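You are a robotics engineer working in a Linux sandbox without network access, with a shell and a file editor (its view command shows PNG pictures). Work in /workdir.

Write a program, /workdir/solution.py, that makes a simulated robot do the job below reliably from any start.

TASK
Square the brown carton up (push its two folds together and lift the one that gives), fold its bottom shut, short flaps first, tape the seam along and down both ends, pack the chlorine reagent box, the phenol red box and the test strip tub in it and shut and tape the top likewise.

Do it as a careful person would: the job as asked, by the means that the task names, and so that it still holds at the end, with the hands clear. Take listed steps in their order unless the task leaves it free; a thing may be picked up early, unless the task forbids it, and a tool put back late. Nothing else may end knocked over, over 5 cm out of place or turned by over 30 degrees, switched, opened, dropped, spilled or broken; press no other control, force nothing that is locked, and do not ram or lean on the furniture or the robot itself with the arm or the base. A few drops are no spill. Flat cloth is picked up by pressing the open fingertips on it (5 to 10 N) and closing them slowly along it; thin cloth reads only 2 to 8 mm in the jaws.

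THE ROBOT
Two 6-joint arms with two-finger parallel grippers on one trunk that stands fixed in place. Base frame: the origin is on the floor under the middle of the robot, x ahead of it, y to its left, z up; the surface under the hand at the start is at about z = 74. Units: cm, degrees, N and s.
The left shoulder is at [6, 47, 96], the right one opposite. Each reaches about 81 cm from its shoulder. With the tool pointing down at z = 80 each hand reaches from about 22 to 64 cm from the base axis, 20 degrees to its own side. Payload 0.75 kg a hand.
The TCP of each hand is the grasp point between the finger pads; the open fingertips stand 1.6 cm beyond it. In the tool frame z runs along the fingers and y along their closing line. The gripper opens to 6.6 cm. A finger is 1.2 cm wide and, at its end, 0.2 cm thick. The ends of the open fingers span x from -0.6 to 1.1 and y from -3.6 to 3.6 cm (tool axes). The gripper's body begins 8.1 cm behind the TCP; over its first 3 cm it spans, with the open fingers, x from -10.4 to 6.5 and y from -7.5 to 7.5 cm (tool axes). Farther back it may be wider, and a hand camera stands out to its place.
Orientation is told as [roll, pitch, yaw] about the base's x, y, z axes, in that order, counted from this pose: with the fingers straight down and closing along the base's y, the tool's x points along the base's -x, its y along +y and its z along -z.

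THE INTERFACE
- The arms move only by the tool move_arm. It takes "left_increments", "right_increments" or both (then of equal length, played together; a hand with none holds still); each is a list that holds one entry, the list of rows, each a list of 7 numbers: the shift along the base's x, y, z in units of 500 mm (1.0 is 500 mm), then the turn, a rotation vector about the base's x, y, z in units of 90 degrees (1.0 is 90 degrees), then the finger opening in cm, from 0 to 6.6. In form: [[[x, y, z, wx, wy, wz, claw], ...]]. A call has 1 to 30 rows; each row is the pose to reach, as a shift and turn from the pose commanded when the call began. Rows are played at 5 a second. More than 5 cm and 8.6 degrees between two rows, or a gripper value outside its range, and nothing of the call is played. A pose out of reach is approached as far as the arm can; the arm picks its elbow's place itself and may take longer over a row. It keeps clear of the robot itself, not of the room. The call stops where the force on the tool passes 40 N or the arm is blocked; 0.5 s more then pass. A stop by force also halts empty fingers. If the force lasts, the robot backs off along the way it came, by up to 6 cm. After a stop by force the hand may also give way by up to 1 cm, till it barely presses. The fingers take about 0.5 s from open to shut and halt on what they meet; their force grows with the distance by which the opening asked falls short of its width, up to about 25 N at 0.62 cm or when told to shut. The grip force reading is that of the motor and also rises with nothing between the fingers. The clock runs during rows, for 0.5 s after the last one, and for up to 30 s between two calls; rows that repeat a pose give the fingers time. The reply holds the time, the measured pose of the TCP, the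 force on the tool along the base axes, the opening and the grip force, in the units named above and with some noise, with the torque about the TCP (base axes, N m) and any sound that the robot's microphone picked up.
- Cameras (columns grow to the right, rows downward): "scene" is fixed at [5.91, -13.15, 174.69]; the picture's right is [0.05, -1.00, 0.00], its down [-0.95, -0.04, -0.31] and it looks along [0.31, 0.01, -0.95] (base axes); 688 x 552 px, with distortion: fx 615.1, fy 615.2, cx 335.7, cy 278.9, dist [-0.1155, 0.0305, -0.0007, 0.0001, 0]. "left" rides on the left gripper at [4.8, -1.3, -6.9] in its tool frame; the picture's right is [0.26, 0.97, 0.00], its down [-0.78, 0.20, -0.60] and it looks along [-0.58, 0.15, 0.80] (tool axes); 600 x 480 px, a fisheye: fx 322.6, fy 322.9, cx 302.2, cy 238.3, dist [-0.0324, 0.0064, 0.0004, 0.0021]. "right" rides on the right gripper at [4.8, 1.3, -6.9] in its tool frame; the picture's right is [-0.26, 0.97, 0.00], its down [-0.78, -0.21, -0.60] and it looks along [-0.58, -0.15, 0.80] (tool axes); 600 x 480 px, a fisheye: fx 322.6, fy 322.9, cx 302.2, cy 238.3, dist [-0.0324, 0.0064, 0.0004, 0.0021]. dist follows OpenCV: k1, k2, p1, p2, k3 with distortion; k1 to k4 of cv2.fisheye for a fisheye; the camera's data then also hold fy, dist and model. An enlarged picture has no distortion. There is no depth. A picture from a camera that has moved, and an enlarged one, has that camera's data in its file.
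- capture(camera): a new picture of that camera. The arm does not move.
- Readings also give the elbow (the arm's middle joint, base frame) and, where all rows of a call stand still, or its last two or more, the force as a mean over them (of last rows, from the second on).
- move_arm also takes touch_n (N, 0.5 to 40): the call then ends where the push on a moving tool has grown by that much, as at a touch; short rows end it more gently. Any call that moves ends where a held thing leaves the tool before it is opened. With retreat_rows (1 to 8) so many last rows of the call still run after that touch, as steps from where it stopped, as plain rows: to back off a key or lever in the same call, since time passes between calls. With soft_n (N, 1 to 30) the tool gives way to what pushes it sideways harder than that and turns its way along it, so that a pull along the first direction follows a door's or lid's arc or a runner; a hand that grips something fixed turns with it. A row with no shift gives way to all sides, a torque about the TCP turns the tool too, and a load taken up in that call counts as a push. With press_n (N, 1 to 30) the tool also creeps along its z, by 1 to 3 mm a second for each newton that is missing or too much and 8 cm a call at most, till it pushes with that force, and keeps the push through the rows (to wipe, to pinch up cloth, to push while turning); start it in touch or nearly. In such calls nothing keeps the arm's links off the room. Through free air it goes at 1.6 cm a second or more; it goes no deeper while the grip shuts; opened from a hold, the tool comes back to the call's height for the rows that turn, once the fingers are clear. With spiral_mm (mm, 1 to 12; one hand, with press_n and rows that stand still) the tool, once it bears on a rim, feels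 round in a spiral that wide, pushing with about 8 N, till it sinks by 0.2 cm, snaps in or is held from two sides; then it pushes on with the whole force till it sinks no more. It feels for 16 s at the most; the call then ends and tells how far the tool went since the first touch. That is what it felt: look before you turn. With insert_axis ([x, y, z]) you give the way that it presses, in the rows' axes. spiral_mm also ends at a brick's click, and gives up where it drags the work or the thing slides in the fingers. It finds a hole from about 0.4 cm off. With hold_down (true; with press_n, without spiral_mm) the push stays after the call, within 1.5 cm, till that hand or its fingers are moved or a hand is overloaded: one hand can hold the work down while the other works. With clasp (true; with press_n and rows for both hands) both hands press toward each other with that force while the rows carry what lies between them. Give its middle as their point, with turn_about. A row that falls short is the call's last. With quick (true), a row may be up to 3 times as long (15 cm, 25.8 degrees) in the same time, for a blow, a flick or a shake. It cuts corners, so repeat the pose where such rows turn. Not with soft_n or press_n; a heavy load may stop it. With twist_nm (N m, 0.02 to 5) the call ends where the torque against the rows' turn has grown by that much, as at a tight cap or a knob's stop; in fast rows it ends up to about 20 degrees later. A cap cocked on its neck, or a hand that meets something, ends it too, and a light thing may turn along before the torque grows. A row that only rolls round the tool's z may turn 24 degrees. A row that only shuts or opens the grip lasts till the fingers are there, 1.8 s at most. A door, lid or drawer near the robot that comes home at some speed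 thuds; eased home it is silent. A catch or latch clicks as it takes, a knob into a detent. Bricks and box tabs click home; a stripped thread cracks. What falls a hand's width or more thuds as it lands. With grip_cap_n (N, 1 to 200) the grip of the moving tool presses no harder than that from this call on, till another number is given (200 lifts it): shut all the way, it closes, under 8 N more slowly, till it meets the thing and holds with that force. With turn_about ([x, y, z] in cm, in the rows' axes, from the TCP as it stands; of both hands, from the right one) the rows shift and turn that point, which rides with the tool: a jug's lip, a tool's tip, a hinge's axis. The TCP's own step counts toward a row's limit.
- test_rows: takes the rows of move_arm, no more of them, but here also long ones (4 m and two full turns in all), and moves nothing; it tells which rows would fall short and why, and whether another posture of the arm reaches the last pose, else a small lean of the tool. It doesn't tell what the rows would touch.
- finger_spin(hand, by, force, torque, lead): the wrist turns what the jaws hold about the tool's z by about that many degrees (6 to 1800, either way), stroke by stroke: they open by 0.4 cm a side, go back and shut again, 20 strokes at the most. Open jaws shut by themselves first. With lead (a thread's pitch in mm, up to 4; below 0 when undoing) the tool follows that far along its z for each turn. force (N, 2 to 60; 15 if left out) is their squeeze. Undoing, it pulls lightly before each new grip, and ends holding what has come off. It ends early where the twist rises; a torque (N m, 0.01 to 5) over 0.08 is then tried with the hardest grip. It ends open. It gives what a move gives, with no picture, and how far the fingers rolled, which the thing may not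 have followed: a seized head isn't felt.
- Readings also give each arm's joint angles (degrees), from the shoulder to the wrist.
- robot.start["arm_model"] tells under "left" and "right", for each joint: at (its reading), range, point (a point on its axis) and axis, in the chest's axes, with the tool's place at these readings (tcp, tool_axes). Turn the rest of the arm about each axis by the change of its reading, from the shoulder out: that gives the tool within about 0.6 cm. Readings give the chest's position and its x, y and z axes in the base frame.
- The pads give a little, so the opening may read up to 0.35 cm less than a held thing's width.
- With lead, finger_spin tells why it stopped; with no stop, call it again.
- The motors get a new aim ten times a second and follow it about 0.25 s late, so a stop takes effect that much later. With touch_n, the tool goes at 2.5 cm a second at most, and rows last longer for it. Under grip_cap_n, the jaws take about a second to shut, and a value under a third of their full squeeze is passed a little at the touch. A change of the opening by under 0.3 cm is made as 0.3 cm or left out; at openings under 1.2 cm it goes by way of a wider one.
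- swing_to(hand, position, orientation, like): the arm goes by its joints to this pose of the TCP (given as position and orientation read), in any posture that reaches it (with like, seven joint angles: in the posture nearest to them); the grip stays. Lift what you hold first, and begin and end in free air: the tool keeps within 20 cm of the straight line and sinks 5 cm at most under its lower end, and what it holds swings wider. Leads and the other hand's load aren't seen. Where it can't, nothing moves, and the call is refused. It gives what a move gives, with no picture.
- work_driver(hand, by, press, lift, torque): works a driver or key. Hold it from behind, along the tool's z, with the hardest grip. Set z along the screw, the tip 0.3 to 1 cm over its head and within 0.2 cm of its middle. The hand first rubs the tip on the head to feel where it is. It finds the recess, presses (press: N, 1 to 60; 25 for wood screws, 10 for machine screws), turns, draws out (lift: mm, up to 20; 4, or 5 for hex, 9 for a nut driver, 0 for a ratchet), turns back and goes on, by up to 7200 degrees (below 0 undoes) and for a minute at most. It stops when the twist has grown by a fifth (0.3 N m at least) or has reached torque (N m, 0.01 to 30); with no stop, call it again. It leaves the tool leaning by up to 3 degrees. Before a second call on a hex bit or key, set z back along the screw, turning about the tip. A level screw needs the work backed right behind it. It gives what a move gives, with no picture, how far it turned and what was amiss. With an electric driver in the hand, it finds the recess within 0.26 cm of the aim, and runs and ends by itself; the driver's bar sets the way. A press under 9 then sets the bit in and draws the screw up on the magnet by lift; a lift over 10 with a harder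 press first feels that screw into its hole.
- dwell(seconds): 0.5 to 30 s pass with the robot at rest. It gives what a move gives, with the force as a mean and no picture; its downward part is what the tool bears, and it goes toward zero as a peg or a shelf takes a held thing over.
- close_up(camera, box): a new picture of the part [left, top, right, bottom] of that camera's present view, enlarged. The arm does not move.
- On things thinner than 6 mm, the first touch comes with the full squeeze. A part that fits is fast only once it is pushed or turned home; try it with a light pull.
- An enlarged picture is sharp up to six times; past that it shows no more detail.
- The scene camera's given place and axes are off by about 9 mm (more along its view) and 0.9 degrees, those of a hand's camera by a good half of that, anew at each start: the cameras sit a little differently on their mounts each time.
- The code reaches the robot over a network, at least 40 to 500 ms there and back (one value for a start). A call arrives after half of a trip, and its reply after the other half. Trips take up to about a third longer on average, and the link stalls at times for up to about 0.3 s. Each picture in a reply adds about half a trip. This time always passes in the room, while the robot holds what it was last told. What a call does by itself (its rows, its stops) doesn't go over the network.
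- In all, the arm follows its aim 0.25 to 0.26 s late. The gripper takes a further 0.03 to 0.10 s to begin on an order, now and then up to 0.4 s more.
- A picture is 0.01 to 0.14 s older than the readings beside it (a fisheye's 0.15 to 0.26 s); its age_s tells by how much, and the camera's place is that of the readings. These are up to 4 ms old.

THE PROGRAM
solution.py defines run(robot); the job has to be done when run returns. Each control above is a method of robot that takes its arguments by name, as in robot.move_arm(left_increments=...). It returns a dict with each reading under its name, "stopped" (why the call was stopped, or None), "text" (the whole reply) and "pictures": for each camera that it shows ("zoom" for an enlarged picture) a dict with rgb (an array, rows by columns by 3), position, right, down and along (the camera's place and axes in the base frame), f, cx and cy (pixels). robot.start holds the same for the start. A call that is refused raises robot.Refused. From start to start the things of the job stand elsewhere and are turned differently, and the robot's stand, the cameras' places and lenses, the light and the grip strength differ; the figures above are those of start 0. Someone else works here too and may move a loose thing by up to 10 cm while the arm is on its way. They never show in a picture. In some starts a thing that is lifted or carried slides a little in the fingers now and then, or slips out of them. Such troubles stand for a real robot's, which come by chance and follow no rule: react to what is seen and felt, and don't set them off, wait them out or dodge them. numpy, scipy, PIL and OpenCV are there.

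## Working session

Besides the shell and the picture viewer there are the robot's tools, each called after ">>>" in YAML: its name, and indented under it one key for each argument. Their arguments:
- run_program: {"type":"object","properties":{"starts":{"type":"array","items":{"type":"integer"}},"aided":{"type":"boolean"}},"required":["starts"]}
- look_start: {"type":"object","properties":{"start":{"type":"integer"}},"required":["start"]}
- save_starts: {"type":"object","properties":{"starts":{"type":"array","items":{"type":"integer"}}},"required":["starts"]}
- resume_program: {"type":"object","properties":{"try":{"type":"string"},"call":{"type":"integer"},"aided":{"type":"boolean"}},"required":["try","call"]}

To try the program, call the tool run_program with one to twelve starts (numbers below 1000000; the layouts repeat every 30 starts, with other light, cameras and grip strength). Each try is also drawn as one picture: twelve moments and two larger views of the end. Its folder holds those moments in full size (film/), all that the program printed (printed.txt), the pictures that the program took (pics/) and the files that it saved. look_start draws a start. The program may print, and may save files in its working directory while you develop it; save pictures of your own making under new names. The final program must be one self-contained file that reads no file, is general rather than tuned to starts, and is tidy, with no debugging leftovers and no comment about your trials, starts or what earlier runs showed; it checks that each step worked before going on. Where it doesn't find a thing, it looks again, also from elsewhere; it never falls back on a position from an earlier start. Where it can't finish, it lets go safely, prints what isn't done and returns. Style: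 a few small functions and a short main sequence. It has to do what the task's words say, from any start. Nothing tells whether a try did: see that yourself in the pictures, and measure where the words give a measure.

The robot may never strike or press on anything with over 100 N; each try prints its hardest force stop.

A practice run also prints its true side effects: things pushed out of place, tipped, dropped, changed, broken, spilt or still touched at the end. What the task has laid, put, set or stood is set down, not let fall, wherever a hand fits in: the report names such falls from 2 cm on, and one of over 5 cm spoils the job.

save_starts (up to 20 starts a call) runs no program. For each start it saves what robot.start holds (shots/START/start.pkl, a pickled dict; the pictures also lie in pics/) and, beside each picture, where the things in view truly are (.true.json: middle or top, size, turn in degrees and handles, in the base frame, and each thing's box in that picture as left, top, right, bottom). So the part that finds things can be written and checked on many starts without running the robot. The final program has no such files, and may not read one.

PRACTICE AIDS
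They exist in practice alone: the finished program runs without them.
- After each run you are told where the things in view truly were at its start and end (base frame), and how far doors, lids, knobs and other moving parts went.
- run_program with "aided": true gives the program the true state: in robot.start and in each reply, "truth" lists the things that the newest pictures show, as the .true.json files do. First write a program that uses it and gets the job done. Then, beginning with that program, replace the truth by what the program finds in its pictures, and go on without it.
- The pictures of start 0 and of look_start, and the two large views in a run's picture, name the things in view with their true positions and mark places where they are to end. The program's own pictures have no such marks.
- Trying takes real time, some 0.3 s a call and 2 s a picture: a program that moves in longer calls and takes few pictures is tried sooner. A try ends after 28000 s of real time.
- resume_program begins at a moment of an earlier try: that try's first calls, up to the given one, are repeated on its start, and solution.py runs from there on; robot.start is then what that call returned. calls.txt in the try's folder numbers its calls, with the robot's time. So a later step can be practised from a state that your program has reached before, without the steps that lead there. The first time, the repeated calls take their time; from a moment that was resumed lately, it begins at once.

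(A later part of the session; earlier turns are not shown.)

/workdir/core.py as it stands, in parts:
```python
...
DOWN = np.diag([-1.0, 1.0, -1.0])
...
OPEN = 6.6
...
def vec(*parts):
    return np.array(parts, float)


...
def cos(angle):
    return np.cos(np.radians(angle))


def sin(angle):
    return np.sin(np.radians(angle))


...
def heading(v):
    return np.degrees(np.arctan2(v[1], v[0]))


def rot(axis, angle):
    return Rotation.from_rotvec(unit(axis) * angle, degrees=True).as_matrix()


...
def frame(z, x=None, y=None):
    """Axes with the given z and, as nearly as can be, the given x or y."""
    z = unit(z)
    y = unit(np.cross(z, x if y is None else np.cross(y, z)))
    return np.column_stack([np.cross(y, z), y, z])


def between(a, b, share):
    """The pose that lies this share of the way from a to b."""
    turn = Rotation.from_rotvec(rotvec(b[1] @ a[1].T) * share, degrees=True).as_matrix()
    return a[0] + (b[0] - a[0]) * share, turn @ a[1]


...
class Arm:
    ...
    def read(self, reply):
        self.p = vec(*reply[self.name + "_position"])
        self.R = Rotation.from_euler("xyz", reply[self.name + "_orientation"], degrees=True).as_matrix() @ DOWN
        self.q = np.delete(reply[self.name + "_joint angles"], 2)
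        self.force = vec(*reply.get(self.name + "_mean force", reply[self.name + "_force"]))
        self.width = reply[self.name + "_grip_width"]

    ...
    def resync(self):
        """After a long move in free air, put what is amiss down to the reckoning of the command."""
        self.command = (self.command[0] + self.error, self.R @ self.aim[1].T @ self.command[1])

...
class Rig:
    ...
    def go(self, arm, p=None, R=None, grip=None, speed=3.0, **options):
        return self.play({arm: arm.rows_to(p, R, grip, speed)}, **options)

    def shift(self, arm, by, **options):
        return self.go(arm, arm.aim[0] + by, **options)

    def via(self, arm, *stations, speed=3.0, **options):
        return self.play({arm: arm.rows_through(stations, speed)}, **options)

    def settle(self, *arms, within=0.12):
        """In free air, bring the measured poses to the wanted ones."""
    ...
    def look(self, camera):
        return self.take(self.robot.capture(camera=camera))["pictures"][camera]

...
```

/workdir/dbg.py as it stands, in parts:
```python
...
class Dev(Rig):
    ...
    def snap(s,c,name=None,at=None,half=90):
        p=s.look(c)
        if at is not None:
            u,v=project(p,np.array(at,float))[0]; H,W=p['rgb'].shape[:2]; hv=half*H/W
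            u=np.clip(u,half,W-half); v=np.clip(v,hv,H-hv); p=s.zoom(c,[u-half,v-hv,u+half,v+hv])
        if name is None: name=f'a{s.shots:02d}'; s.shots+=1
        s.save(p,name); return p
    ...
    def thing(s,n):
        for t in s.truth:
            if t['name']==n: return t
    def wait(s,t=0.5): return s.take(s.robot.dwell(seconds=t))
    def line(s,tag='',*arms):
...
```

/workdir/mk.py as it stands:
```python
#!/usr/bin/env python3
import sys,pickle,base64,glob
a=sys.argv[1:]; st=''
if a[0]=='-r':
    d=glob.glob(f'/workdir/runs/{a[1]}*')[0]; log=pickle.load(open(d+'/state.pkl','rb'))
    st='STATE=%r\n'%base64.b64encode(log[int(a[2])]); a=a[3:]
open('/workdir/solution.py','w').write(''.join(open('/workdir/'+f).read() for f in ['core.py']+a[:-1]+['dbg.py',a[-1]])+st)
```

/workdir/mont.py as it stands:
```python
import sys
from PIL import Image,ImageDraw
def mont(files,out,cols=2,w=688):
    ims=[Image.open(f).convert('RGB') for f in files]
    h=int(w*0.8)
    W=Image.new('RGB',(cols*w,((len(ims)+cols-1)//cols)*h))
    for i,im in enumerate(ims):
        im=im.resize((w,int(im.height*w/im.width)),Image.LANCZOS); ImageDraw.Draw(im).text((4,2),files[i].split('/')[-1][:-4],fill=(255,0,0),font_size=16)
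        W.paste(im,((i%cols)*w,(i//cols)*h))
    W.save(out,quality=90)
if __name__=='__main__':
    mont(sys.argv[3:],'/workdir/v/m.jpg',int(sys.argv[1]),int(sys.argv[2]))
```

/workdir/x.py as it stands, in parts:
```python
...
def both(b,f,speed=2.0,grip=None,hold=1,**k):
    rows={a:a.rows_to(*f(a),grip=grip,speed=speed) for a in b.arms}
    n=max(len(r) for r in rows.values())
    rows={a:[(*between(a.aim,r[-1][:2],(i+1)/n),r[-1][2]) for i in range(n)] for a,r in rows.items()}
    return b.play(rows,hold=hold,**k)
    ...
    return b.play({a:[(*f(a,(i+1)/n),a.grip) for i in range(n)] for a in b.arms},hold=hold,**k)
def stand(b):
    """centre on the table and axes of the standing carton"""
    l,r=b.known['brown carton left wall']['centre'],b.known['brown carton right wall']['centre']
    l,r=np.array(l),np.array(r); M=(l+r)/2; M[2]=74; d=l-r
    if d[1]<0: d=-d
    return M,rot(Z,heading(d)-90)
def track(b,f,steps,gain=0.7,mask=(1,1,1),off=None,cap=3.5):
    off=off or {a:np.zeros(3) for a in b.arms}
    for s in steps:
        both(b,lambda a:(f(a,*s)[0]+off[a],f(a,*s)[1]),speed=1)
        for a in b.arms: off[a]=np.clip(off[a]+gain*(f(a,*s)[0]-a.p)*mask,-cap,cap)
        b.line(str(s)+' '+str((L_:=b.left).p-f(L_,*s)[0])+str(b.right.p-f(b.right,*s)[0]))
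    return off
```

View /workdir/v/m.jpg

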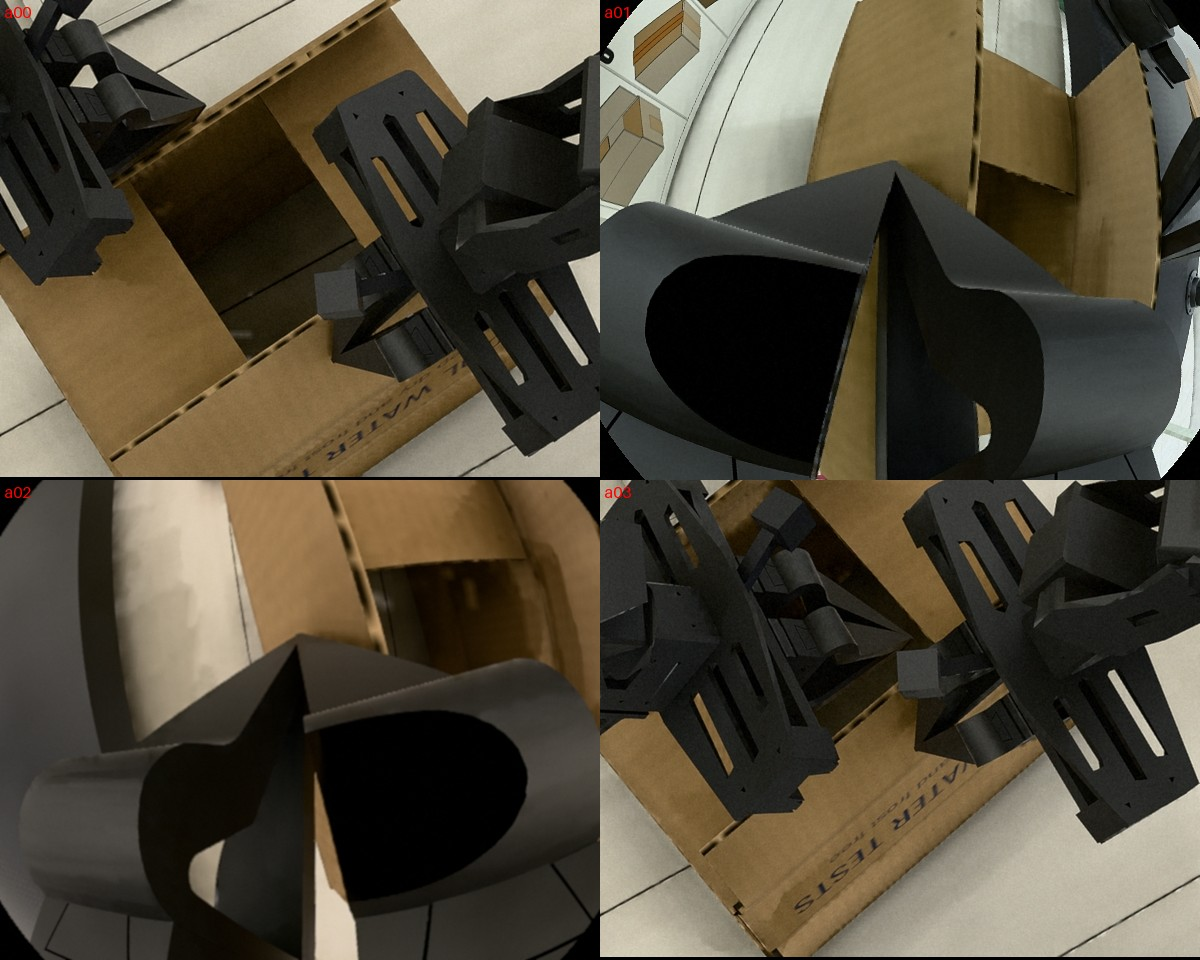

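```bash
cd /workdir; grep -l "13" old/e1[3-6].py; cat runs/020_start12/solution.py | sed -n '/^def main/,$p' | cut -c1-220 | head -40; grep -n "gunR" -A6 lib.py | head -30; cut -c1-200 runs/020_start12/printed.txt | tail -22
```

```text
old/e13.py
170:def gunR(move,a,down=-Z):
171-    """gun axes for taping along move; a: lean of the handle ahead, from upright"""
172-    move=np.array(move,float); c,s=cs(a); x=c*down-s*move; y=-c*move-s*down
173-    return np.column_stack([x,y,np.cross(x,y)])
174-def gunpose(b,P,Rg):
175-    return np.array(P)+Rg@(b.mem['grip']-ROLLER),Rg@b.mem['Rgt']
176-def gline(b,tag=''):
[7] shut c [-10.6   1.9  -0.5] h [-1.3  0.2 -0.6] beta 0 w 2.26 29.8 F [0.17 0.01 3.75] tilt 0
[8] 15 c [-10.3   2.6   2.8] h [-1.5  0.3 -0.1] beta 18 w 2.19 30.1 F [  1.7   0.4 -10.2] tilt 19
[9] 30 c [-9.6  2.4  5.3] h [-1.7  0.1  0.4] beta 32 w 2.17 30.1 F [ 1.7 -1.1 -9.6] tilt 32
[10] 45 c [-7.8  1.9  8.2] h [-1.8  0.   1.1] beta 50 w 2.17 30.2 F [-6.7  0.9 -4.8] tilt 49
[11] 60 c [-5.4  1.6 10.3] h [-1.7  0.   1.7] beta 67 w 2.17 30.0 F [-8.4  0.3 -5.9] tilt 67
[12] air c [-3.   1.5 11.5] h [-1.6 -0.   2.2] beta 81 w 2.17 29.8 F [-2.46  0.32 -8.27] tilt 82
[14] cap18 c [-2.9  1.4 11.5] h [-1.5 -0.1  2.2] beta 82 w 2.19 18.5 F [-2.45  0.17 -8.27] tilt 82
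[15] cap13 c [-1.5  1.3 11.9] h [-1.3 -0.1  2.4] beta 89 w 2.19 11.9 F [ 1.97 -0.49 -4.22] tilt 90
[16] cap9 c [-1.5  1.4 11.8] h [-1.3 -0.   2.5] beta 89 w 2.19 9.2 F [ 2.7  -0.51 -3.63] tilt 90
[17] cap6 c [-0.9  1.3 11.9] h [-1.3 -0.   2.5] beta 93 w 2.19 5.7 F [ 3.72 -0.32 -3.07] tilt 93
[18] full c [-0.9  1.3 11.9] h [-1.3 -0.   2.6] beta 93 w 2.17 29.3 F [-3.08  0.64 -7.96] tilt 93
```

```bash
cd /workdir; tail -42 runs/020_start12/solution.py | cut -c1-240; sed -n 160,185p lib.py | cut -c1-200; ls runs/019_start12 runs/020_start12 runs/021_start12 runs/022_start12 | head -60
```

```text
ROLLER=np.array([14.1,-4.1,0])
def gunR(move,a,down=-Z):
    """gun axes for taping along move; a: lean of the handle ahead, from upright"""
    move=np.array(move,float); c,s=cs(a); x=c*down-s*move; y=-c*move-s*down
    return np.column_stack([x,y,np.cross(x,y)])
def gunpose(b,P,Rg):
    return np.array(P)+Rg@(b.mem['grip']-ROLLER),Rg@b.mem['Rgt']
def gline(b,tag=''):
    g=b.thing('blue tape gun'); o=''
    if g:
        Rg=b.ori('right')@b.mem['Rgt'].T; p=b.pos('right')
        o=f"c{(Rg.T@(np.array(g['centre'])-p)+b.mem['grip']).round(1)}"
        if 'handles' in g: o+=f" h{(Rg.T@(np.array(g['handles'][0])-p)+b.mem['grip']).round(1)}"
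        o+=f" roller{(p+Rg@(ROLLER-b.mem['grip'])).round(1)}"
    h='right'
    print(' '.join(f"[{b.base+b.r._n-1}] {tag} e{(b.pos(h)-b.cmd[h][0]).round(1)} er{np.degrees(rv(b.ori(h)@b.cmd[h][1].T)).round(0)} F{b.force(h).round(0)} w{b.last['right_grip_width']} {o}".split()))
def takegun(b,gx=-5):
    g=b.thing('blue tape gun'); Rg=rot(Z,g['yaw']); G=np.array(g['centre'])
    b.mem['grip']=np.array([gx,-1.7,-0.9]); b.mem['Rgt']=D; P=G+Rg@b.mem['grip']; b.mem['gunhome']=(P,Rg@D)
    b.go('right',P+Z*12,Rg@D,6.6); b.go('right',P+Z*3,hold=1); b.go('right',P,v=1,hold=2); settle(b,'right',P,1)
    b.cap('right','g0'); gline(b,'at')
    b.go('right',g=0,hold=3); gline(b,'shut')
    b.by('right',Z*15,v=1.5,hold=2); gline(b,'up')
def rel(b,tag=''):
    g=b.thing('blue tape gun')
    if not g: return print('unseen')
    R=b.ori('right'); p=b.pos('right'); c=R.T@(np.array(g['centre'])-p); h=R.T@(np.array(g['handles'][0])-p)
    print(f"[{b.base+b.r._n-1}]",tag,'c',c.round(1),'h',h.round(1),'beta',round(np.degrees(np.arctan2(c[2]-h[2],h[0]-c[0]))),'w',b.last['right_grip_width'],b.last['right_grip_force'],'F',b.force('right'),'tilt',g['tilt'])
def run(robot):
    b=Bot(robot)
    b.go('right',[42,-55,100],D); b.cap('right')
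    g=b.thing('blue tape gun'); Rg=rot(Z,g['yaw']); G=np.array(g['centre'])
    P=G+Rg@[-10.5,-1.7,-0.5]
    b.go('right',P+Z*12,Rg@D,6.6); b.go('right',P+Z*3,hold=1); b.go('right',P,v=1,hold=2); settle(b,'right',P,1)
    b.go('right',g=0,hold=3); rel(b,'shut')
    for a in [15,30,45,60]:
        c,s=cs(a); b.go('right',P+Rg@[25*(1-c),0,25*s+1],v=1.5,hold=1); rel(b,a)
    b.by('right',Z*10,hold=2); rel(b,'air'); b.cap('right','g0')
    for f in [18,13,9,6]:
        b.go('right',g=0,hold=5,grip_cap_n=f); rel(b,f'cap{f}')
    b.go('right',g=0,hold=5,grip_cap_n=200); rel(b,'full')
    b.cap('right','g1'); b.cap('scene','g2')
def test(b,h,p,R,tag=''):
    p0,R_=b.cmd[h]
    r=b.r.test_rows(**{h+'_increments':[[[*map(float,(np.array(p)-p0)/50),*map(float,rv(R@R_.T)/(np.pi/2)),float(b.grip[h])]]]})
    print('test',tag,np.array(p).round(1),r['text'][:300])
def toz(b,h,z,tol=0.06,n=5):
    for k in range(n):
        e=z-b.pos(h)[2]
        if abs(e)<tol: break
        b.by(h,Z*e,hold=2)
ROLLER=np.array([14.1,-4.1,0])
def gunR(move,a,down=-Z):
    """gun axes for taping along move; a: lean of the handle ahead, from upright"""
    move=np.array(move,float); c,s=cs(a); x=c*down-s*move; y=-c*move-s*down
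    return np.column_stack([x,y,np.cross(x,y)])
def gunpose(b,P,Rg):
    return np.array(P)+Rg@(b.mem['grip']-ROLLER),Rg@b.mem['Rgt']
def gline(b,tag=''):
    g=b.thing('blue tape gun'); o=''
    if g:
        Rg=b.ori('right')@b.mem['Rgt'].T; p=b.pos('right')
        o=f"c{(Rg.T@(np.array(g['centre'])-p)+b.mem['grip']).round(1)}"
        if 'handles' in g: o+=f" h{(Rg.T@(np.array(g['handles'][0])-p)+b.mem['grip']).round(1)}"
        o+=f" roller{(p+Rg@(ROLLER-b.mem['grip'])).round(1)}"
    h='right'
    print(' '.join(f"[{b.base+b.r._n-1}] {tag} e{(b.pos(h)-b.cmd[h][0]).round(1)} er{np.degrees(rv(b.ori(h)@b.cmd[h][1].T)).round(0)} F{b.force(h).round(0)} w{b.last['right_grip_width']} {o}".split())
def takegun(b,gx=-5):
runs/019_start12:
calls.txt
film
film.png
g0.pkl
g0.png
g1.pkl
g1.png
g2.pkl
g2.png
g3.pkl
g3.png
g4.pkl
g4.png
pics
printed.txt
solution.py
state.pkl

runs/020_start12:
calls.txt
film
film.png
g0.pkl
g0.png
g1.pkl
g1.png
g2.pkl
g2.png
pics
printed.txt
solution.py
state.pkl

runs/021_start12:
calls.txt
film
film.png
g0.pkl
g0.png
g1.pkl
g1.png
g2.pkl
g2.png
g3.pkl
g3.png
g4.pkl
g4.png
pics
printed.txt
solution.py
state.pkl

runs/022_start12:
calls.txt
film
film.png
g0.pkl
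g0.png
g1.pkl
```

```bash
cd /workdir; ls runs/005_start1/*.png runs/024_start12/*.png runs/01[4-8]*/*.png | tr '\n' ' '; python3 mont.py 2 640 runs/020_start12/g2.png runs/024_start12/leaf.png
```

```text
runs/005_start1/film.png runs/005_start1/g0.png runs/005_start1/g1.png runs/005_start1/g2.png runs/005_start1/g3.png runs/005_start1/gz0.png runs/005_start1/gz1.png runs/005_start1/gz2.png runs/005_start1/gz3.png runs/005_start1/l0.png runs/005_start1/l1.png runs/005_start1/r1.png runs/005_start1/s0.png runs/005_start1/z0.png runs/014_start12/a0.6.png runs/014_start12/a0.75.png runs/014_start12/a0.9.png runs/014_start12/film.png runs/015_start12/a0.png runs/015_start12/a1.png runs/015_start12/a2.png runs/015_start12/a3.png runs/015_start12/film.png runs/016_start12/a0.png runs/016_start12/a1.png runs/016_start12/a2.png runs/016_start12/a3.png runs/016_start12/film.png runs/017_start12/a0.png runs/017_start12/a1.png runs/017_start12/a2.png runs/017_start12/a3.png runs/017_start12/film.png runs/018_start12/film.png runs/024_start12/a00.png runs/024_start12/a01.png runs/024_start12/a02.png runs/024_start12/film.png runs/024_start12/leaf.png 
```

View /workdir/v/m.jpg

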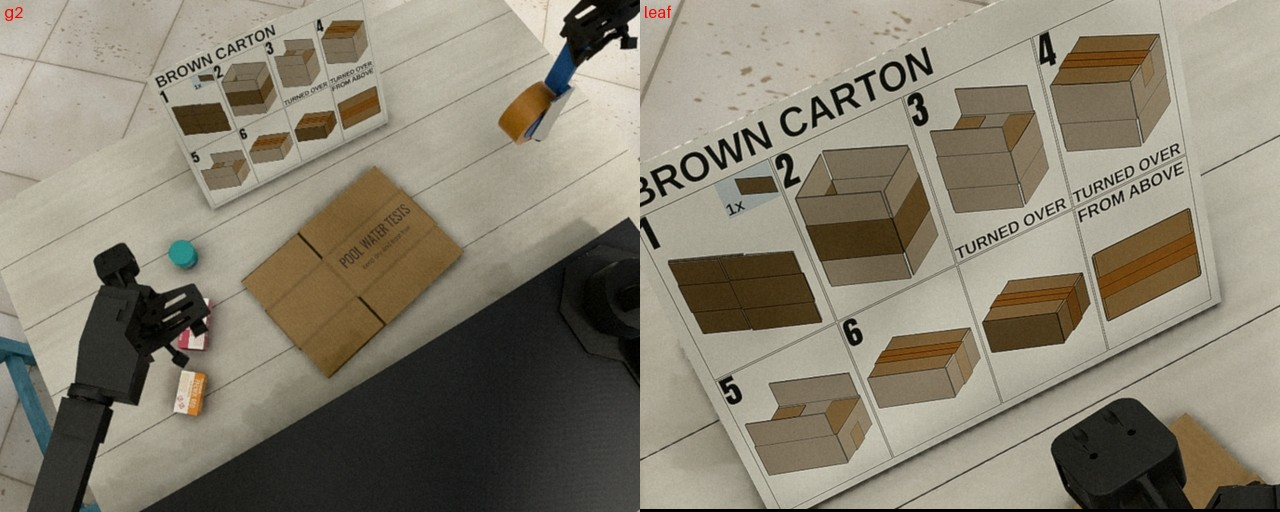

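```bash
cd /workdir; python3 mont.py 2 600 runs/005_start1/gz[0-3].png
```

```text
(no output)
```

View /workdir/v/m.jpg

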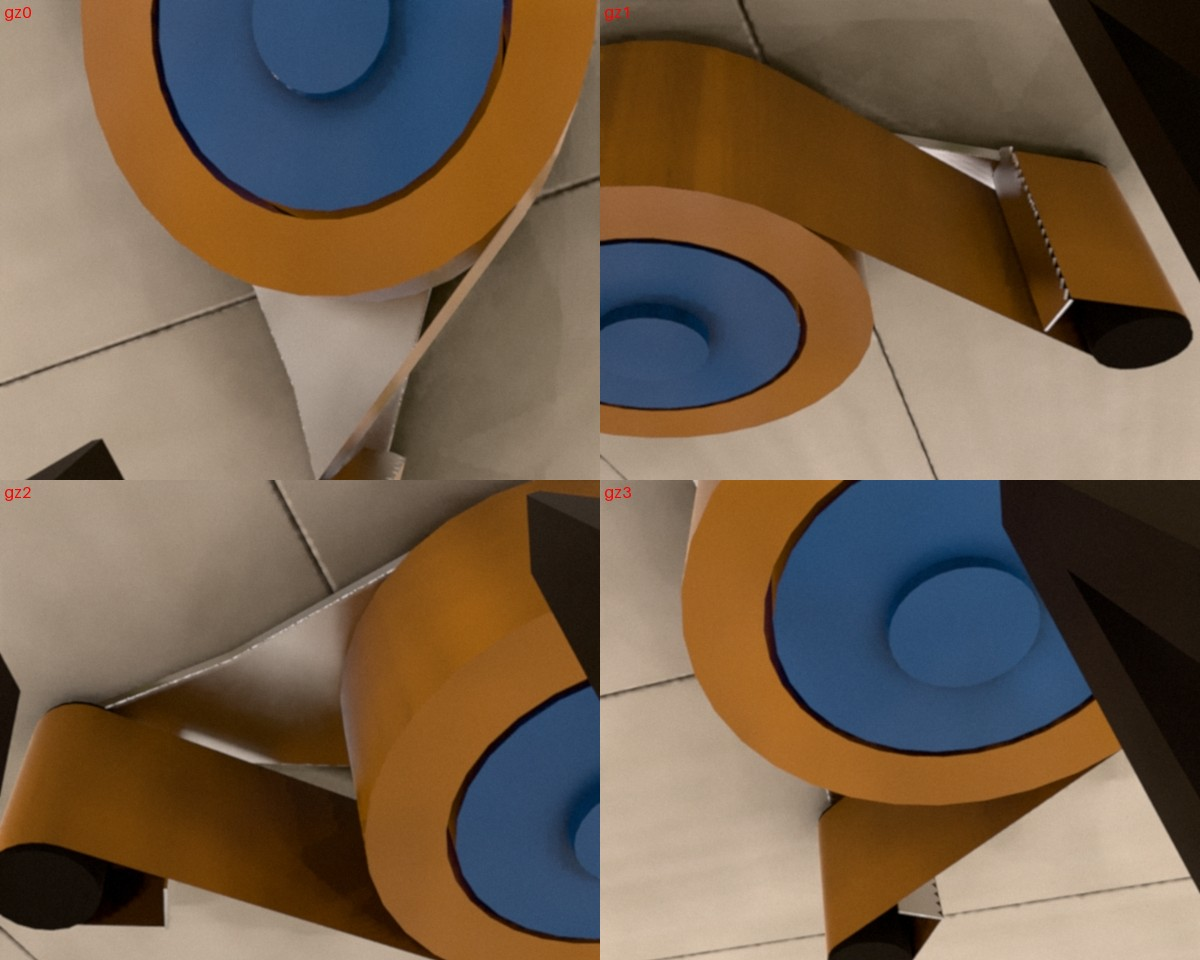

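```bash
cd /workdir; cat >> x.py <<'E'
ROLLER=vec(14.1,-4.1,0)
def gunR(move,a):
    c,s=cos(a),sin(a); x=-c*Z-s*move; y=-c*move+s*Z
    return np.column_stack([x,y,np.cross(x,y)])
GT=np.column_stack([-Z,Y,X])   # tool axes in the gun frame
def gunpose(b,P,Rg,tilt=0):
    return P+Rg@(b.mem['grip']-ROLLER),Rg@rot(Y,tilt)@GT
def takegun(b):
    R=b.right
    b.go(R,[42,-55,100],DOWN,OPEN); R.resync(); b.look('right')
    g=b.thing('blue tape gun'); Rg=rot(Z,g['yaw']); G=np.array(g['centre']); P=G+Rg@[-10.5,-1.7,-0.5]
    b.via(R,(P+Z*12,Rg@DOWN),(P+Z*3,)); b.go(R,P,speed=1,hold=1); b.settle(R)
    b.go(R,grip=0,hold=3,grip_cap_n=200)
    b.via(R,*[(P+Rg@[25*(1-cos(a)),0,25*sin(a)+1],) for a in (15,30,45,60)],speed=1.5)
    b.shift(R,Z*10,hold=2); b.go(R,hold=5,grip_cap_n=12); b.go(R,hold=5,grip_cap_n=200)
    b.mem['grip']=vec(-11.9,-1.7,-1.3); b.mem['home']=P,Rg
def gline(b,tag=''):
    g=b.thing('blue tape gun'); R=b.right; o=''
    Rg=R.R@(rot(Y,b.mem.get('tilt',0))@GT).T
    if g:
        o=f"c{(Rg.T@(np.array(g['centre'])-R.p)+b.mem['grip']).round(1)}"
    b.line(f"{tag} {o} ro{(R.p+Rg@(ROLLER-b.mem['grip'])).round(1)}",R)
E
cat > e29.py <<'E'
def main(b,L,R):
    b.look('scene')
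    def pose(a,d,h,aside=0):
        Q=Rz@rot(Y,a.side*8)@rot(X,-a.side*(42 if a is L else 30))@rot(Z,a.side*90)@DOWN
        return M+u*a.side*aside+w*a.side*(8-d)+Z*(17.7+h)-Q@[0.2,0,1.6],Q
    M,Rz=stand(b); w,u,_=Rz.T
    both(b,lambda a:pose(a,-3,11,12),speed=3,grip=0); L.resync(); R.resync()
    for pusher,hb in (L,0.7),(R,-1.5):
        M,Rz=stand(b); w,u,_=Rz.T
        f=lambda a,d,h:pose(a,d,h) if a is pusher else pose(a,min(d,0),hb)
        both(b,lambda a:pose(a,-3,8,3),speed=3)
        both(b,lambda a:f(a,-2,4),speed=2); b.settle(L,R); b.look('scene')
        track(b,f,[(0,4),(1,4),(2,4),(3,3.7),(3.7,3.2),(4.3,2.4),(4.6,1.5),(4.6,0.7),(4.6,0.2)],mask=(1,1,0.3))
        b.line('',L,R)
        both(b,lambda a:pose(a,3,7) if a is pusher else pose(a,-3,hb),speed=1)
        both(b,lambda a:pose(a,-3,9,3),speed=3); b.look('scene'); b.line('free')
    b.go(L,[35,25,105],DOWN); takegun(b); b.look('scene'); gline(b)
E
./mk.py -r 037 165 x.py e29.py
```

```text
(no output)
```

>>> resume_program:
  try: "037_start12"
  call: 165
  aided: true

```text
start 12: the program ran to its end; ended at 320 s after 51 calls; force stops 0; side effects: test gun is still touched; picture: runs/042_start12/film.png
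truly, at the start (base frame, cm): brown carton middle [36.0, -4.1, 74.2], turned -78.0 degrees; chlorine reagent box middle [42.6, 20.5, 75.7], turned -34.0 degrees; brown carton inside top [31.6, -5.0, 81.8], turned -78.0 degrees; phenol red box middle [31.6, 26.9, 75.5], turned 141.0 degrees; test strip tub middle [55.7, 16.3, 76.2], turned -112.0 degrees; brown carton left bottom flap middle [26.9, -2.5, 74.8], turned to 0.0 degrees (shut 90.0, open 0.0); brown carton left top flap middle [43.5, 1.1, 74.8], turned to 0.0 degrees (shut 90.0, open 0.0); brown carton front bottom flap middle [27.3, -6.0, 74.2], turned to 0.0 degrees (shut 90.0, open 0.0); brown carton left wall middle [35.2, -0.7, 74.8], turned to 2.0 degrees (shut 90.0, open 0.0); brown carton back bottom flap middle [30.5, -20.6, 75.1], turned to 0.0 degrees (shut 90.0, open 0.0); brown carton back wall middle [39.2, -18.7, 75.1], turned to 178.0 degrees (shut 90.0, open 0.0); brown carton front top flap middle [44.7, -2.2, 74.2], turned to 0.0 degrees (shut 90.0, open 0.0); brown carton back top flap middle [47.9, -16.8, 75.1], turned to 0.0 degrees (shut 90.0, open 0.0)
truly, at the end (base frame, cm): brown carton middle [30.3, -1.9, 86.6], turned -70.0 degrees; chlorine reagent box middle [42.4, 31.6, 75.7], turned 0.0 degrees; brown carton inside top [37.5, 0.8, 91.1], turned -70.0 degrees; phenol red box middle [31.6, 26.9, 75.5], turned 141.0 degrees; test strip tub middle [56.2, 17.9, 76.2], turned -106.0 degrees; blue tape gun middle [43.9, -52.2, 97.0], turned -96.0 degrees; brown carton left bottom flap middle [34.9, 7.3, 91.4], turned to 88.5 degrees (shut 90.0, open 0.0); brown carton left wall middle [33.7, 11.0, 86.6], turned to 87.4 degrees (shut 90.0, open 0.0); brown carton back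 bottom flap middle [42.7, 2.0, 94.8], turned to 37.1 degrees (shut 90.0, open 0.0); brown carton front bottom flap middle [32.6, -1.0, 94.6], turned to 39.8 degrees (shut 90.0, open 0.0); brown carton left top flap middle [33.7, 11.0, 78.2], turned to 0.1 degrees (shut 90.0, open 0.0); brown carton back wall middle [44.9, 2.8, 86.6], turned to 92.6 degrees (shut 90.0, open 0.0); brown carton right bottom flap middle [40.3, -6.4, 91.4], turned to 88.4 degrees (shut 90.0, open 0.0); brown carton back top flap middle [45.0, 2.9, 77.8], turned to -1.1 degrees (shut 90.0, open 0.0); brown carton front top flap middle [30.4, -1.8, 77.8], turned to 1.9 degrees (shut 90.0, open 0.0); brown carton right wall middle [41.5, -10.0, 86.6], turned to 87.4 degrees (shut 90.0, open 0.0)
truly, parts that move: brown carton left bottom flap turns from 90 (shut) to 0 (open) degrees: 0 at the start, 0 to 89.8 on the way, 88.5 at the end; brown carton left top flap turns from 90 (shut) to 0 (open) degrees: 0 at the start, 0 to 0.1 on the way, 0.1 at the end; brown carton front bottom flap turns from 90 (shut) to 0 (open) degrees: 0 at the start, -0.9 to 81.9 on the way, 39.8 at the end; brown carton left wall turns from 90 (shut) to 0 (open) degrees: 2 at the start, 2 to 89.5 on the way, 87.4 at the end; brown carton back bottom flap turns from 90 (shut) to 0 (open) degrees: 0 at the start, -0.6 to 90.1 on the way, 37.1 at the end; brown carton back wall turns from 90 (shut) to 0 (open) degrees: 178 at the start, 90.5 to 178 on the way, 92.6 at the end; brown carton front top flap turns from 90 (shut) to 0 (open) degrees: 0 at the start, 0 to 2.5 on the way, 1.9 at the end; brown carton back top flap turns from 90 (shut) to 0 (open) degrees: 0 at the start, -2 to 4.7 on the way, -1.1 at the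 end
b=9 bt=1 fb=7 lb=86 rb=85
[176] (2, 4) [1.12 0.87 0.11][-0.53 0.23 -0.04] C[32.7, 1.9, 86.6] y-83 t90 W=88 bb=14 bt=1 fb=9 lb=86 rb=86
[177] (3, 3.7) [1.27 0.95 0.25][-0.55 0.13 -0.08] C[32.5, 1.8, 86.6] y-82 t90 W=88 bb=20 bt=1 fb=11 lb=86 rb=86
[178] (3.7, 3.2) [1.52 0.94 0.67][-0.55 0.18 -0.09] C[32.3, 1.8, 86.6] y-82 t90 W=88 bb=23 fb=14 ft=1 lb=86 rb=86
[179] (4.3, 2.4) [-0.87 -1.53 1.06][-0.26 0.23 -0.07] C[32.8, 1.9, 86.7] y-82 t90 W=88 bb=60 bt=2 fb=12 lb=87 rb=89
[180] (4.6, 1.5) [-1.44 -1.34 0.56][0.45 -0.17 -0.06] C[33.4, 1.4, 86.6] y-77 t90 W=88 bb=77 bt=2 fb=9 lb=88 rb=89
[181] (4.6, 0.7) [-1.58 -1.26 -0.01][0.62 -0.25 -0.05] C[33.6, 1.4, 86.7] y-77 t90 W=88 bb=88 bt=2 fb=9 lb=90 rb=90
[182] (4.6, 0.2) [-1.11 -0.99 0.21][0.76 -0.34 0.01] C[34.1, 1.4, 86.7] y-77 t90 W=89 bb=90 bt=5 fb=5 lb=90 rb=90
[182] L[42.9 2.2 93.2] e[-0.33 -0.58 0.76] F[-9 5 3] w0.0 R[33 1.2 93.7] e[-0.56 0.36 -0.03] F[5 10 -2] w0.0 C[34.1, 1.4, 86.7] y-77 t90 W=89 bb=90 bt=5 fb=5 lb=90 rb=90
[185] free C[34.3, 1.6, 86.6] y-77 t90 W=90 bb=47 bt=2 fb=2 lb=87 rb=87
[192] (0, 4) [0.65 0.59 0.12][-0.4 0.2 0.24] C[34.4, 1.6, 86.6] y-74 t90 W=88 bb=47 fb=8 lb=87 rb=89
[193] (1, 4) [0.69 0.73 0.15][-0.35 0.15 0.08] C[34.5, 1.5, 86.7] y-74 t90 W=88 bb=47 fb=15 lb=87 rb=88
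[194] (2, 4) [0.85 0.82 0.17][-0.27 0.07 -0 ] C[34.7, 1.4, 86.8] y-73 t91 W=88 bb=47 fb=21 lb=87 rb=88
[195] (3, 3.7) [1.11 0.95 0.24][-0.98 0.49 0.09] C[34.7, 2.0, 86.7] y-75 t90 W=88 bb=47 bt=3 fb=25 lb=87 rb=88
[196] (3.7, 3.2) [1.18 1.03 0.29][-1.11 0.8 0.31] C[34.7, 2.3, 86.6] y-75 t90 W=87 bb=47 bt=3 fb=36 lb=88 rb=89
[197] (4.3, 2.4) [1.12 0.96 0.34][-0.87 0.79 0.34] C[34.7, 2.3, 86.6] y-75 t90 W=87 bb=47 bt=2 fb=55 ft=1 lb=89 rb=89
[198] (4.6, 1.5) [-0.01 -0.76 0.39][1.06 -0.63 0.18] C[33.9, 0.0, 86.6] y-72 t90 W=87 bb=47 bt=-2 fb=82 ft=2 lb=90 rb=89
[199] (4.6, 0.7) [-2.4 -2.23 0.1 ][2.62 -1.41 0.64] C[32.4, -3.1, 86.6] y-65 t90 W=87 bb=39 bt=-1 fb=69 ft=1 lb=89 rb=88
[200] (4.6, 0.2) [-1.88 -1.4 -0.44][0.95 -0.67 0.77] C[30.6, -2.0, 86.6] y-70 t90 W=87 bb=37 bt=-1 fb=71 ft=2 lb=89 rb=88
[200] L[47.6 4.8 90.8] e[-0.07 0.02 -0.08] F[-9 6 1] w0.0 R[39.4 0.8 93.9] e[0.73 -0.33 1.16] F[8 7 4] w0.0 C[30.6, -2.0, 86.6] y-70 t90 W=87 bb=37 bt=-1 fb=71 ft=2 lb=89 rb=88
[203] free C[30.3, -1.9, 86.6] y-70 t90 W=87 bb=37 bt=-1 fb=40 ft=2 lb=88 rb=88
[216] c[-0.2 -0.3 -0.1] ro[43.8 -56 82.7] R[42.7 -53.6 108.7] e[0.06 0.1 -0.33] F[-7 1 -8] w2.17 C[30.3, -1.9, 86.6] y-70 t90 W=87 bb=37 bt=-1 fb=40 ft=2 lb=88 rb=88
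```

```bash
cd /workdir; python3 - <<'E'
s=open('x.py').read()
s=s.replace("""    l,r=np.array(l),np.array(r); M=(l+r)/2; M[2]=74; d=l-r
    if d[1]<0: d=-d
""","""    l,r=np.array(l),np.array(r); M=(l+r)/2; M[2]=74; d=l-r
    if d[1]<0 and not along: d=-d
    if along:
        d=rot(Z,90)@d
        if d[1]<0: d=-d
""").replace("def stand(b):","def stand(b,along=False):")
open('x.py','w').write(s)
E
cat > e31.py <<'E'
def main(b,L,R):
    b.look('scene')
    M,Rz=vec(40.25,0.7,74),rot(Z,-1.3); w,u,_=Rz.T
    def pose(a,d,h):
        Q=Rz@rot(X,-a.side*5)@rot(Z,a.side*45)@DOWN
        return M+u*a.side*(11.2-d)+Z*(17.3+h)-Q@[0.2,0,1.6],Q
    b.wait(25); b.line('held')
    both(b,lambda a:pose(a,3.5,-3),speed=1)
    both(b,lambda a:pose(a,3,4),speed=2)
    both(b,lambda a:pose(a,-8,13),speed=3,grip=OPEN); L.resync(); R.resync(); b.look('scene'); b.line('free')
    b.go(R,[40,-30,105],DOWN)
    M,Rz=stand(b); w,u,_=Rz.T
    P=M-w*7.7+Z*23.5; Q=Rz@rot(Z,90)@DOWN
    b.go(L,P+Z*7,Q,4); b.settle(L); b.go(L,P,speed=1.5); b.go(L,grip=0,hold=3); b.shift(L,Z*0.6); b.line('grip',L)
    M1,R1=vec(37,-2,74),rot(Z,-90)
    def f(s):
        m,r=between((M,Rz),(M1,R1),s); return m+r@[-7.7,0,24.1],r@rot(Z,90)@DOWN
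    b.via(L,*[f(s) for s in np.linspace(0,1,7)[1:]],speed=1.5,hold=1); b.shift(L,-Z*0.5); b.line('turned',L)
    b.go(L,grip=4,hold=2); b.shift(L,Z*8); b.look('scene'); b.line('free',L)
    M,Rz=stand(b,True); w,u,_=Rz.T; print(M,heading(w))
    def pose(a,t,r=4.5,out=0,dip=None):
        dip=min(t,42) if dip is None else dip
        Q=Rz@rot(X,a.side*dip)@frame(-a.side*Y,x=-Z)
        return M+u*a.side*(7.7+out-r*sin(t)+0.2*cos(t))+Z*(17.7+r*cos(t)+0.2*sin(t))-Q@[0.2,0,1.6],Q
    both(b,lambda a:pose(a,0,12,8,30),speed=3,grip=5)
    both(b,lambda a:pose(a,0,4.5,2),speed=3); b.settle(L,R); b.look('scene')
    for t in [0,15,30,45,60,75,90,100]:
        both(b,lambda a:pose(a,t),speed=1); b.line(f't{t}',L,R)
    b.wait(25); b.line('held')
    both(b,lambda a:pose(a,35,6,0,42),speed=1)
    both(b,lambda a:pose(a,0,12,8,42),speed=3); b.snap('scene'); b.line('free')
E
./mk.py -r 037 159 x.py e31.py
```

```text
(no output)
```

>>> resume_program:
  try: "037_start12"
  call: 159
  aided: true

```text
start 12: the program ran to its end; ended at 337 s after 35 calls; force stops 0; side effects: none; picture: runs/043_start12/film.png
truly, at the start (base frame, cm): brown carton middle [36.0, -4.1, 74.2], turned -78.0 degrees; chlorine reagent box middle [42.6, 20.5, 75.7], turned -34.0 degrees; brown carton inside top [31.6, -5.0, 81.8], turned -78.0 degrees; phenol red box middle [31.6, 26.9, 75.5], turned 141.0 degrees; test strip tub middle [55.7, 16.3, 76.2], turned -112.0 degrees; brown carton left bottom flap middle [26.9, -2.5, 74.8], turned to 0.0 degrees (shut 90.0, open 0.0); brown carton left top flap middle [43.5, 1.1, 74.8], turned to 0.0 degrees (shut 90.0, open 0.0); brown carton front bottom flap middle [27.3, -6.0, 74.2], turned to 0.0 degrees (shut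 90.0, open 0.0); brown carton left wall middle [35.2, -0.7, 74.8], turned to 2.0 degrees (shut 90.0, open 0.0); brown carton back bottom flap middle [30.5, -20.6, 75.1], turned to 0.0 degrees (shut 90.0, open 0.0); brown carton back wall middle [39.2, -18.7, 75.1], turned to 178.0 degrees (shut 90.0, open 0.0); brown carton front top flap middle [44.7, -2.2, 74.2], turned to 0.0 degrees (shut 90.0, open 0.0); brown carton back top flap middle [47.9, -16.8, 75.1], turned to 0.0 degrees (shut 90.0, open 0.0)
truly, at the end (base frame, cm): brown carton middle [36.0, 11.8, 86.6], turned 179.0 degrees; chlorine reagent box middle [42.4, 31.6, 75.7], turned 0.0 degrees; brown carton inside top [35.8, 4.1, 91.1], turned 179.0 degrees; phenol red box middle [31.6, 26.9, 75.5], turned 141.0 degrees; test strip tub middle [56.2, 17.9, 76.2], turned -106.0 degrees; brown carton front bottom flap middle [35.9, 8.8, 94.0], turned to 53.3 degrees (shut 90.0, open 0.0); brown carton back bottom flap middle [35.2, -3.4, 95.5], turned to 1.3 degrees (shut 90.0, open 0.0); brown carton right bottom flap middle [28.2, 4.2, 91.5], turned to 88.0 degrees (shut 90.0, open 0.0); brown carton left bottom flap middle [43.0, 4.1, 91.4], turned to 88.5 degrees (shut 90.0, open 0.0); brown carton back wall middle [35.2, -3.5, 86.6], turned to 91.9 degrees (shut 90.0, open 0.0); brown carton right wall middle [24.4, 4.4, 86.6], turned to 88.1 degrees (shut 90.0, open 0.0); brown carton left wall middle [46.8, 3.9, 86.6], turned to 88.1 degrees (shut 90.0, open 0.0); brown carton front top flap middle [36.0, 11.7, 77.8], turned to 2.1 degrees (shut 90.0, open 0.0); brown carton back top flap middle [35.2, -3.6, 77.8], turned to -0.6 degrees (shut 90.0, open 0.0); brown carton right top flap middle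 [24.4, 4.4, 78.2], turned to -0.0 degrees (shut 90.0, open 0.0); brown carton left top flap middle [46.8, 3.9, 78.2], turned to 0.1 degrees (shut 90.0, open 0.0)
truly, parts that move: brown carton left bottom flap turns from 90 (shut) to 0 (open) degrees: 0 at the start, 0 to 146.3 on the way, 88.5 at the end; brown carton left top flap turns from 90 (shut) to 0 (open) degrees: 0 at the start, 0 to 0.1 on the way, 0.1 at the end; brown carton front bottom flap turns from 90 (shut) to 0 (open) degrees: 0 at the start, -0.9 to 90.3 on the way, 53.3 at the end; brown carton left wall turns from 90 (shut) to 0 (open) degrees: 2 at the start, 2 to 90.2 on the way, 88.1 at the end; brown carton back bottom flap turns from 90 (shut) to 0 (open) degrees: 0 at the start, -0.6 to 15 on the way, 1.3 at the end; brown carton back wall turns from 90 (shut) to 0 (open) degrees: 178 at the start, 89.8 to 178 on the way, 91.9 at the end; brown carton front top flap turns from 90 (shut) to 0 (open) degrees: 0 at the start, -1.2 to 10 on the way, 2.1 at the end; brown carton back top flap turns from 90 (shut) to 0 (open) degrees: 0 at the start, -3.4 to 1.9 on the way, -0.6 at the end
[161] held C[31.6, 1.3, 86.6] y-92 t90 W=90 bt=-3 fb=-1 ft=10 lb=145 rb=146
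[165] free C[32.9, 2.5, 86.6] y-92 t90 W=89 bt=2 fb=-1 ft=1 lb=88 rb=88
[171] grip L[33 2.3 98.2] e[0.11 -0.08 0.08] F[0 -1 -6] w0.25 C[33.0, 2.5, 87.2] y-91 t92 W=88 bt=1 ft=1 lb=88 rb=88
[173] turned L[36.9 5.3 97.7] e[-0.13 -0.37 0.08] F[-0 -3 6] w0.25 C[36.3, 6.3, 86.8] y-178 t90 W=87 bt=2 fb=1 ft=-1 lb=88 rb=88
[176] free L[37.1 5.4 105.5] e[0.11 -0.26 -0.1 ] F[-9 13 -7] w4.05 C[36.2, 6.4, 86.6] y-178 t90 W=87 bt=2 fb=1 ft=-1 lb=88 rb=88
[36.15 -1.35 74.  ] 1.797931856900519
[183] t0 L[35.8 8.2 96.3] e[-0.06 0.1 -0.06] F[-6 6 4] w5.04 R[36.6 -11 96.4] e[0.17 -0.14 0.05] F[-6 -5 3] w5.0 C[36.4, 6.8, 86.6] y-178 t90 W=87 bb=1 bt=1 fb=2 lb=88 rb=88
[184] t15 L[36.5 7.4 96.6] e[0.64 0.56 -0.08] F[-1 6 -3] w5.04 R[37.2 -10.5 96.6] e[0.83 -0.89 -0.11] F[0 -6 -7] w5.0 C[36.8, 6.6, 86.6] y-179 t90 W=89 bb=9 bt=1 fb=10 lb=88 rb=88
[185] t30 L[37.2 6.6 96.6] e[1.29 1.07 -0.02] F[1 8 -2] w5.04 R[38 -9.8 96.9] e[1.67 -1.5 0.2 ] F[2 -8 -4] w5.0 C[36.8, 6.6, 86.6] y-179 t90 W=89 bb=14 bt=1 fb=20 lb=88 rb=88
[186] t45 L[37.5 5.4 96.4] e[1.54 1.08 0.14] F[-6 12 3] w5.04 R[38.4 -8.8 96.3] e[2.02 -1.76 0.07] F[-5 -15 3] w5.0 C[36.8, 7.4, 86.6] y-179 t90 W=89 bb=15 fb=42 ft=6 lb=88 rb=88
[187] t60 L[37.6 4.7 95.4] e[1.64 1.12 0.04] F[-5 12 4] w5.04 R[38.5 -8.3 95.2] e[2.2 -2.02 -0.09] F[-4 -14 4] w5.0 C[36.7, 8.2, 86.5] y-179 t89 W=89 bb=10 fb=69 ft=10 lb=89 rb=88
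[188] t75 L[36.8 3.5 94.5] e[0.8 0.37 0.23] F[-3 8 5] w5.04 R[36.9 -6.4 94.2] e[0.65 -0.64 -0.08] F[-4 -8 2] w5.0 C[36.7, 10.4, 86.6] y178 t85 W=88 bb=2 fb=89 ft=4 lb=90 rb=90
[189] t90 L[36.3 2.9 93.4] e[0.24 -0.01 0.23] F[3 -1 6] w5.05 R[36.4 -5.9 93.1] e[0.08 -0.3 0 ] F[1 -1 3] w5.0 C[36.2, 11.5, 86.6] y178 t90 W=88 bb=1 fb=87 ft=3 lb=90 rb=89
[190] t100 L[36.2 2.8 92.8] e[0.23 -0.09 0.43] F[0 1 9] w5.02 R[36.4 -5.8 92.8] e[0.11 -0.19 0.48] F[-3 -5 7] w4.98 C[36.2, 11.6, 86.6] y178 t90 W=88 bb=1 fb=90 ft=3 lb=91 rb=90
[191] held C[36.2, 11.6, 86.6] y178 t90 W=88 bb=1 fb=90 ft=3 lb=91 rb=90
[194] free C[36.0, 11.8, 86.6] y179 t90 W=88 bb=1 fb=53 ft=2 lb=88 rb=88
```

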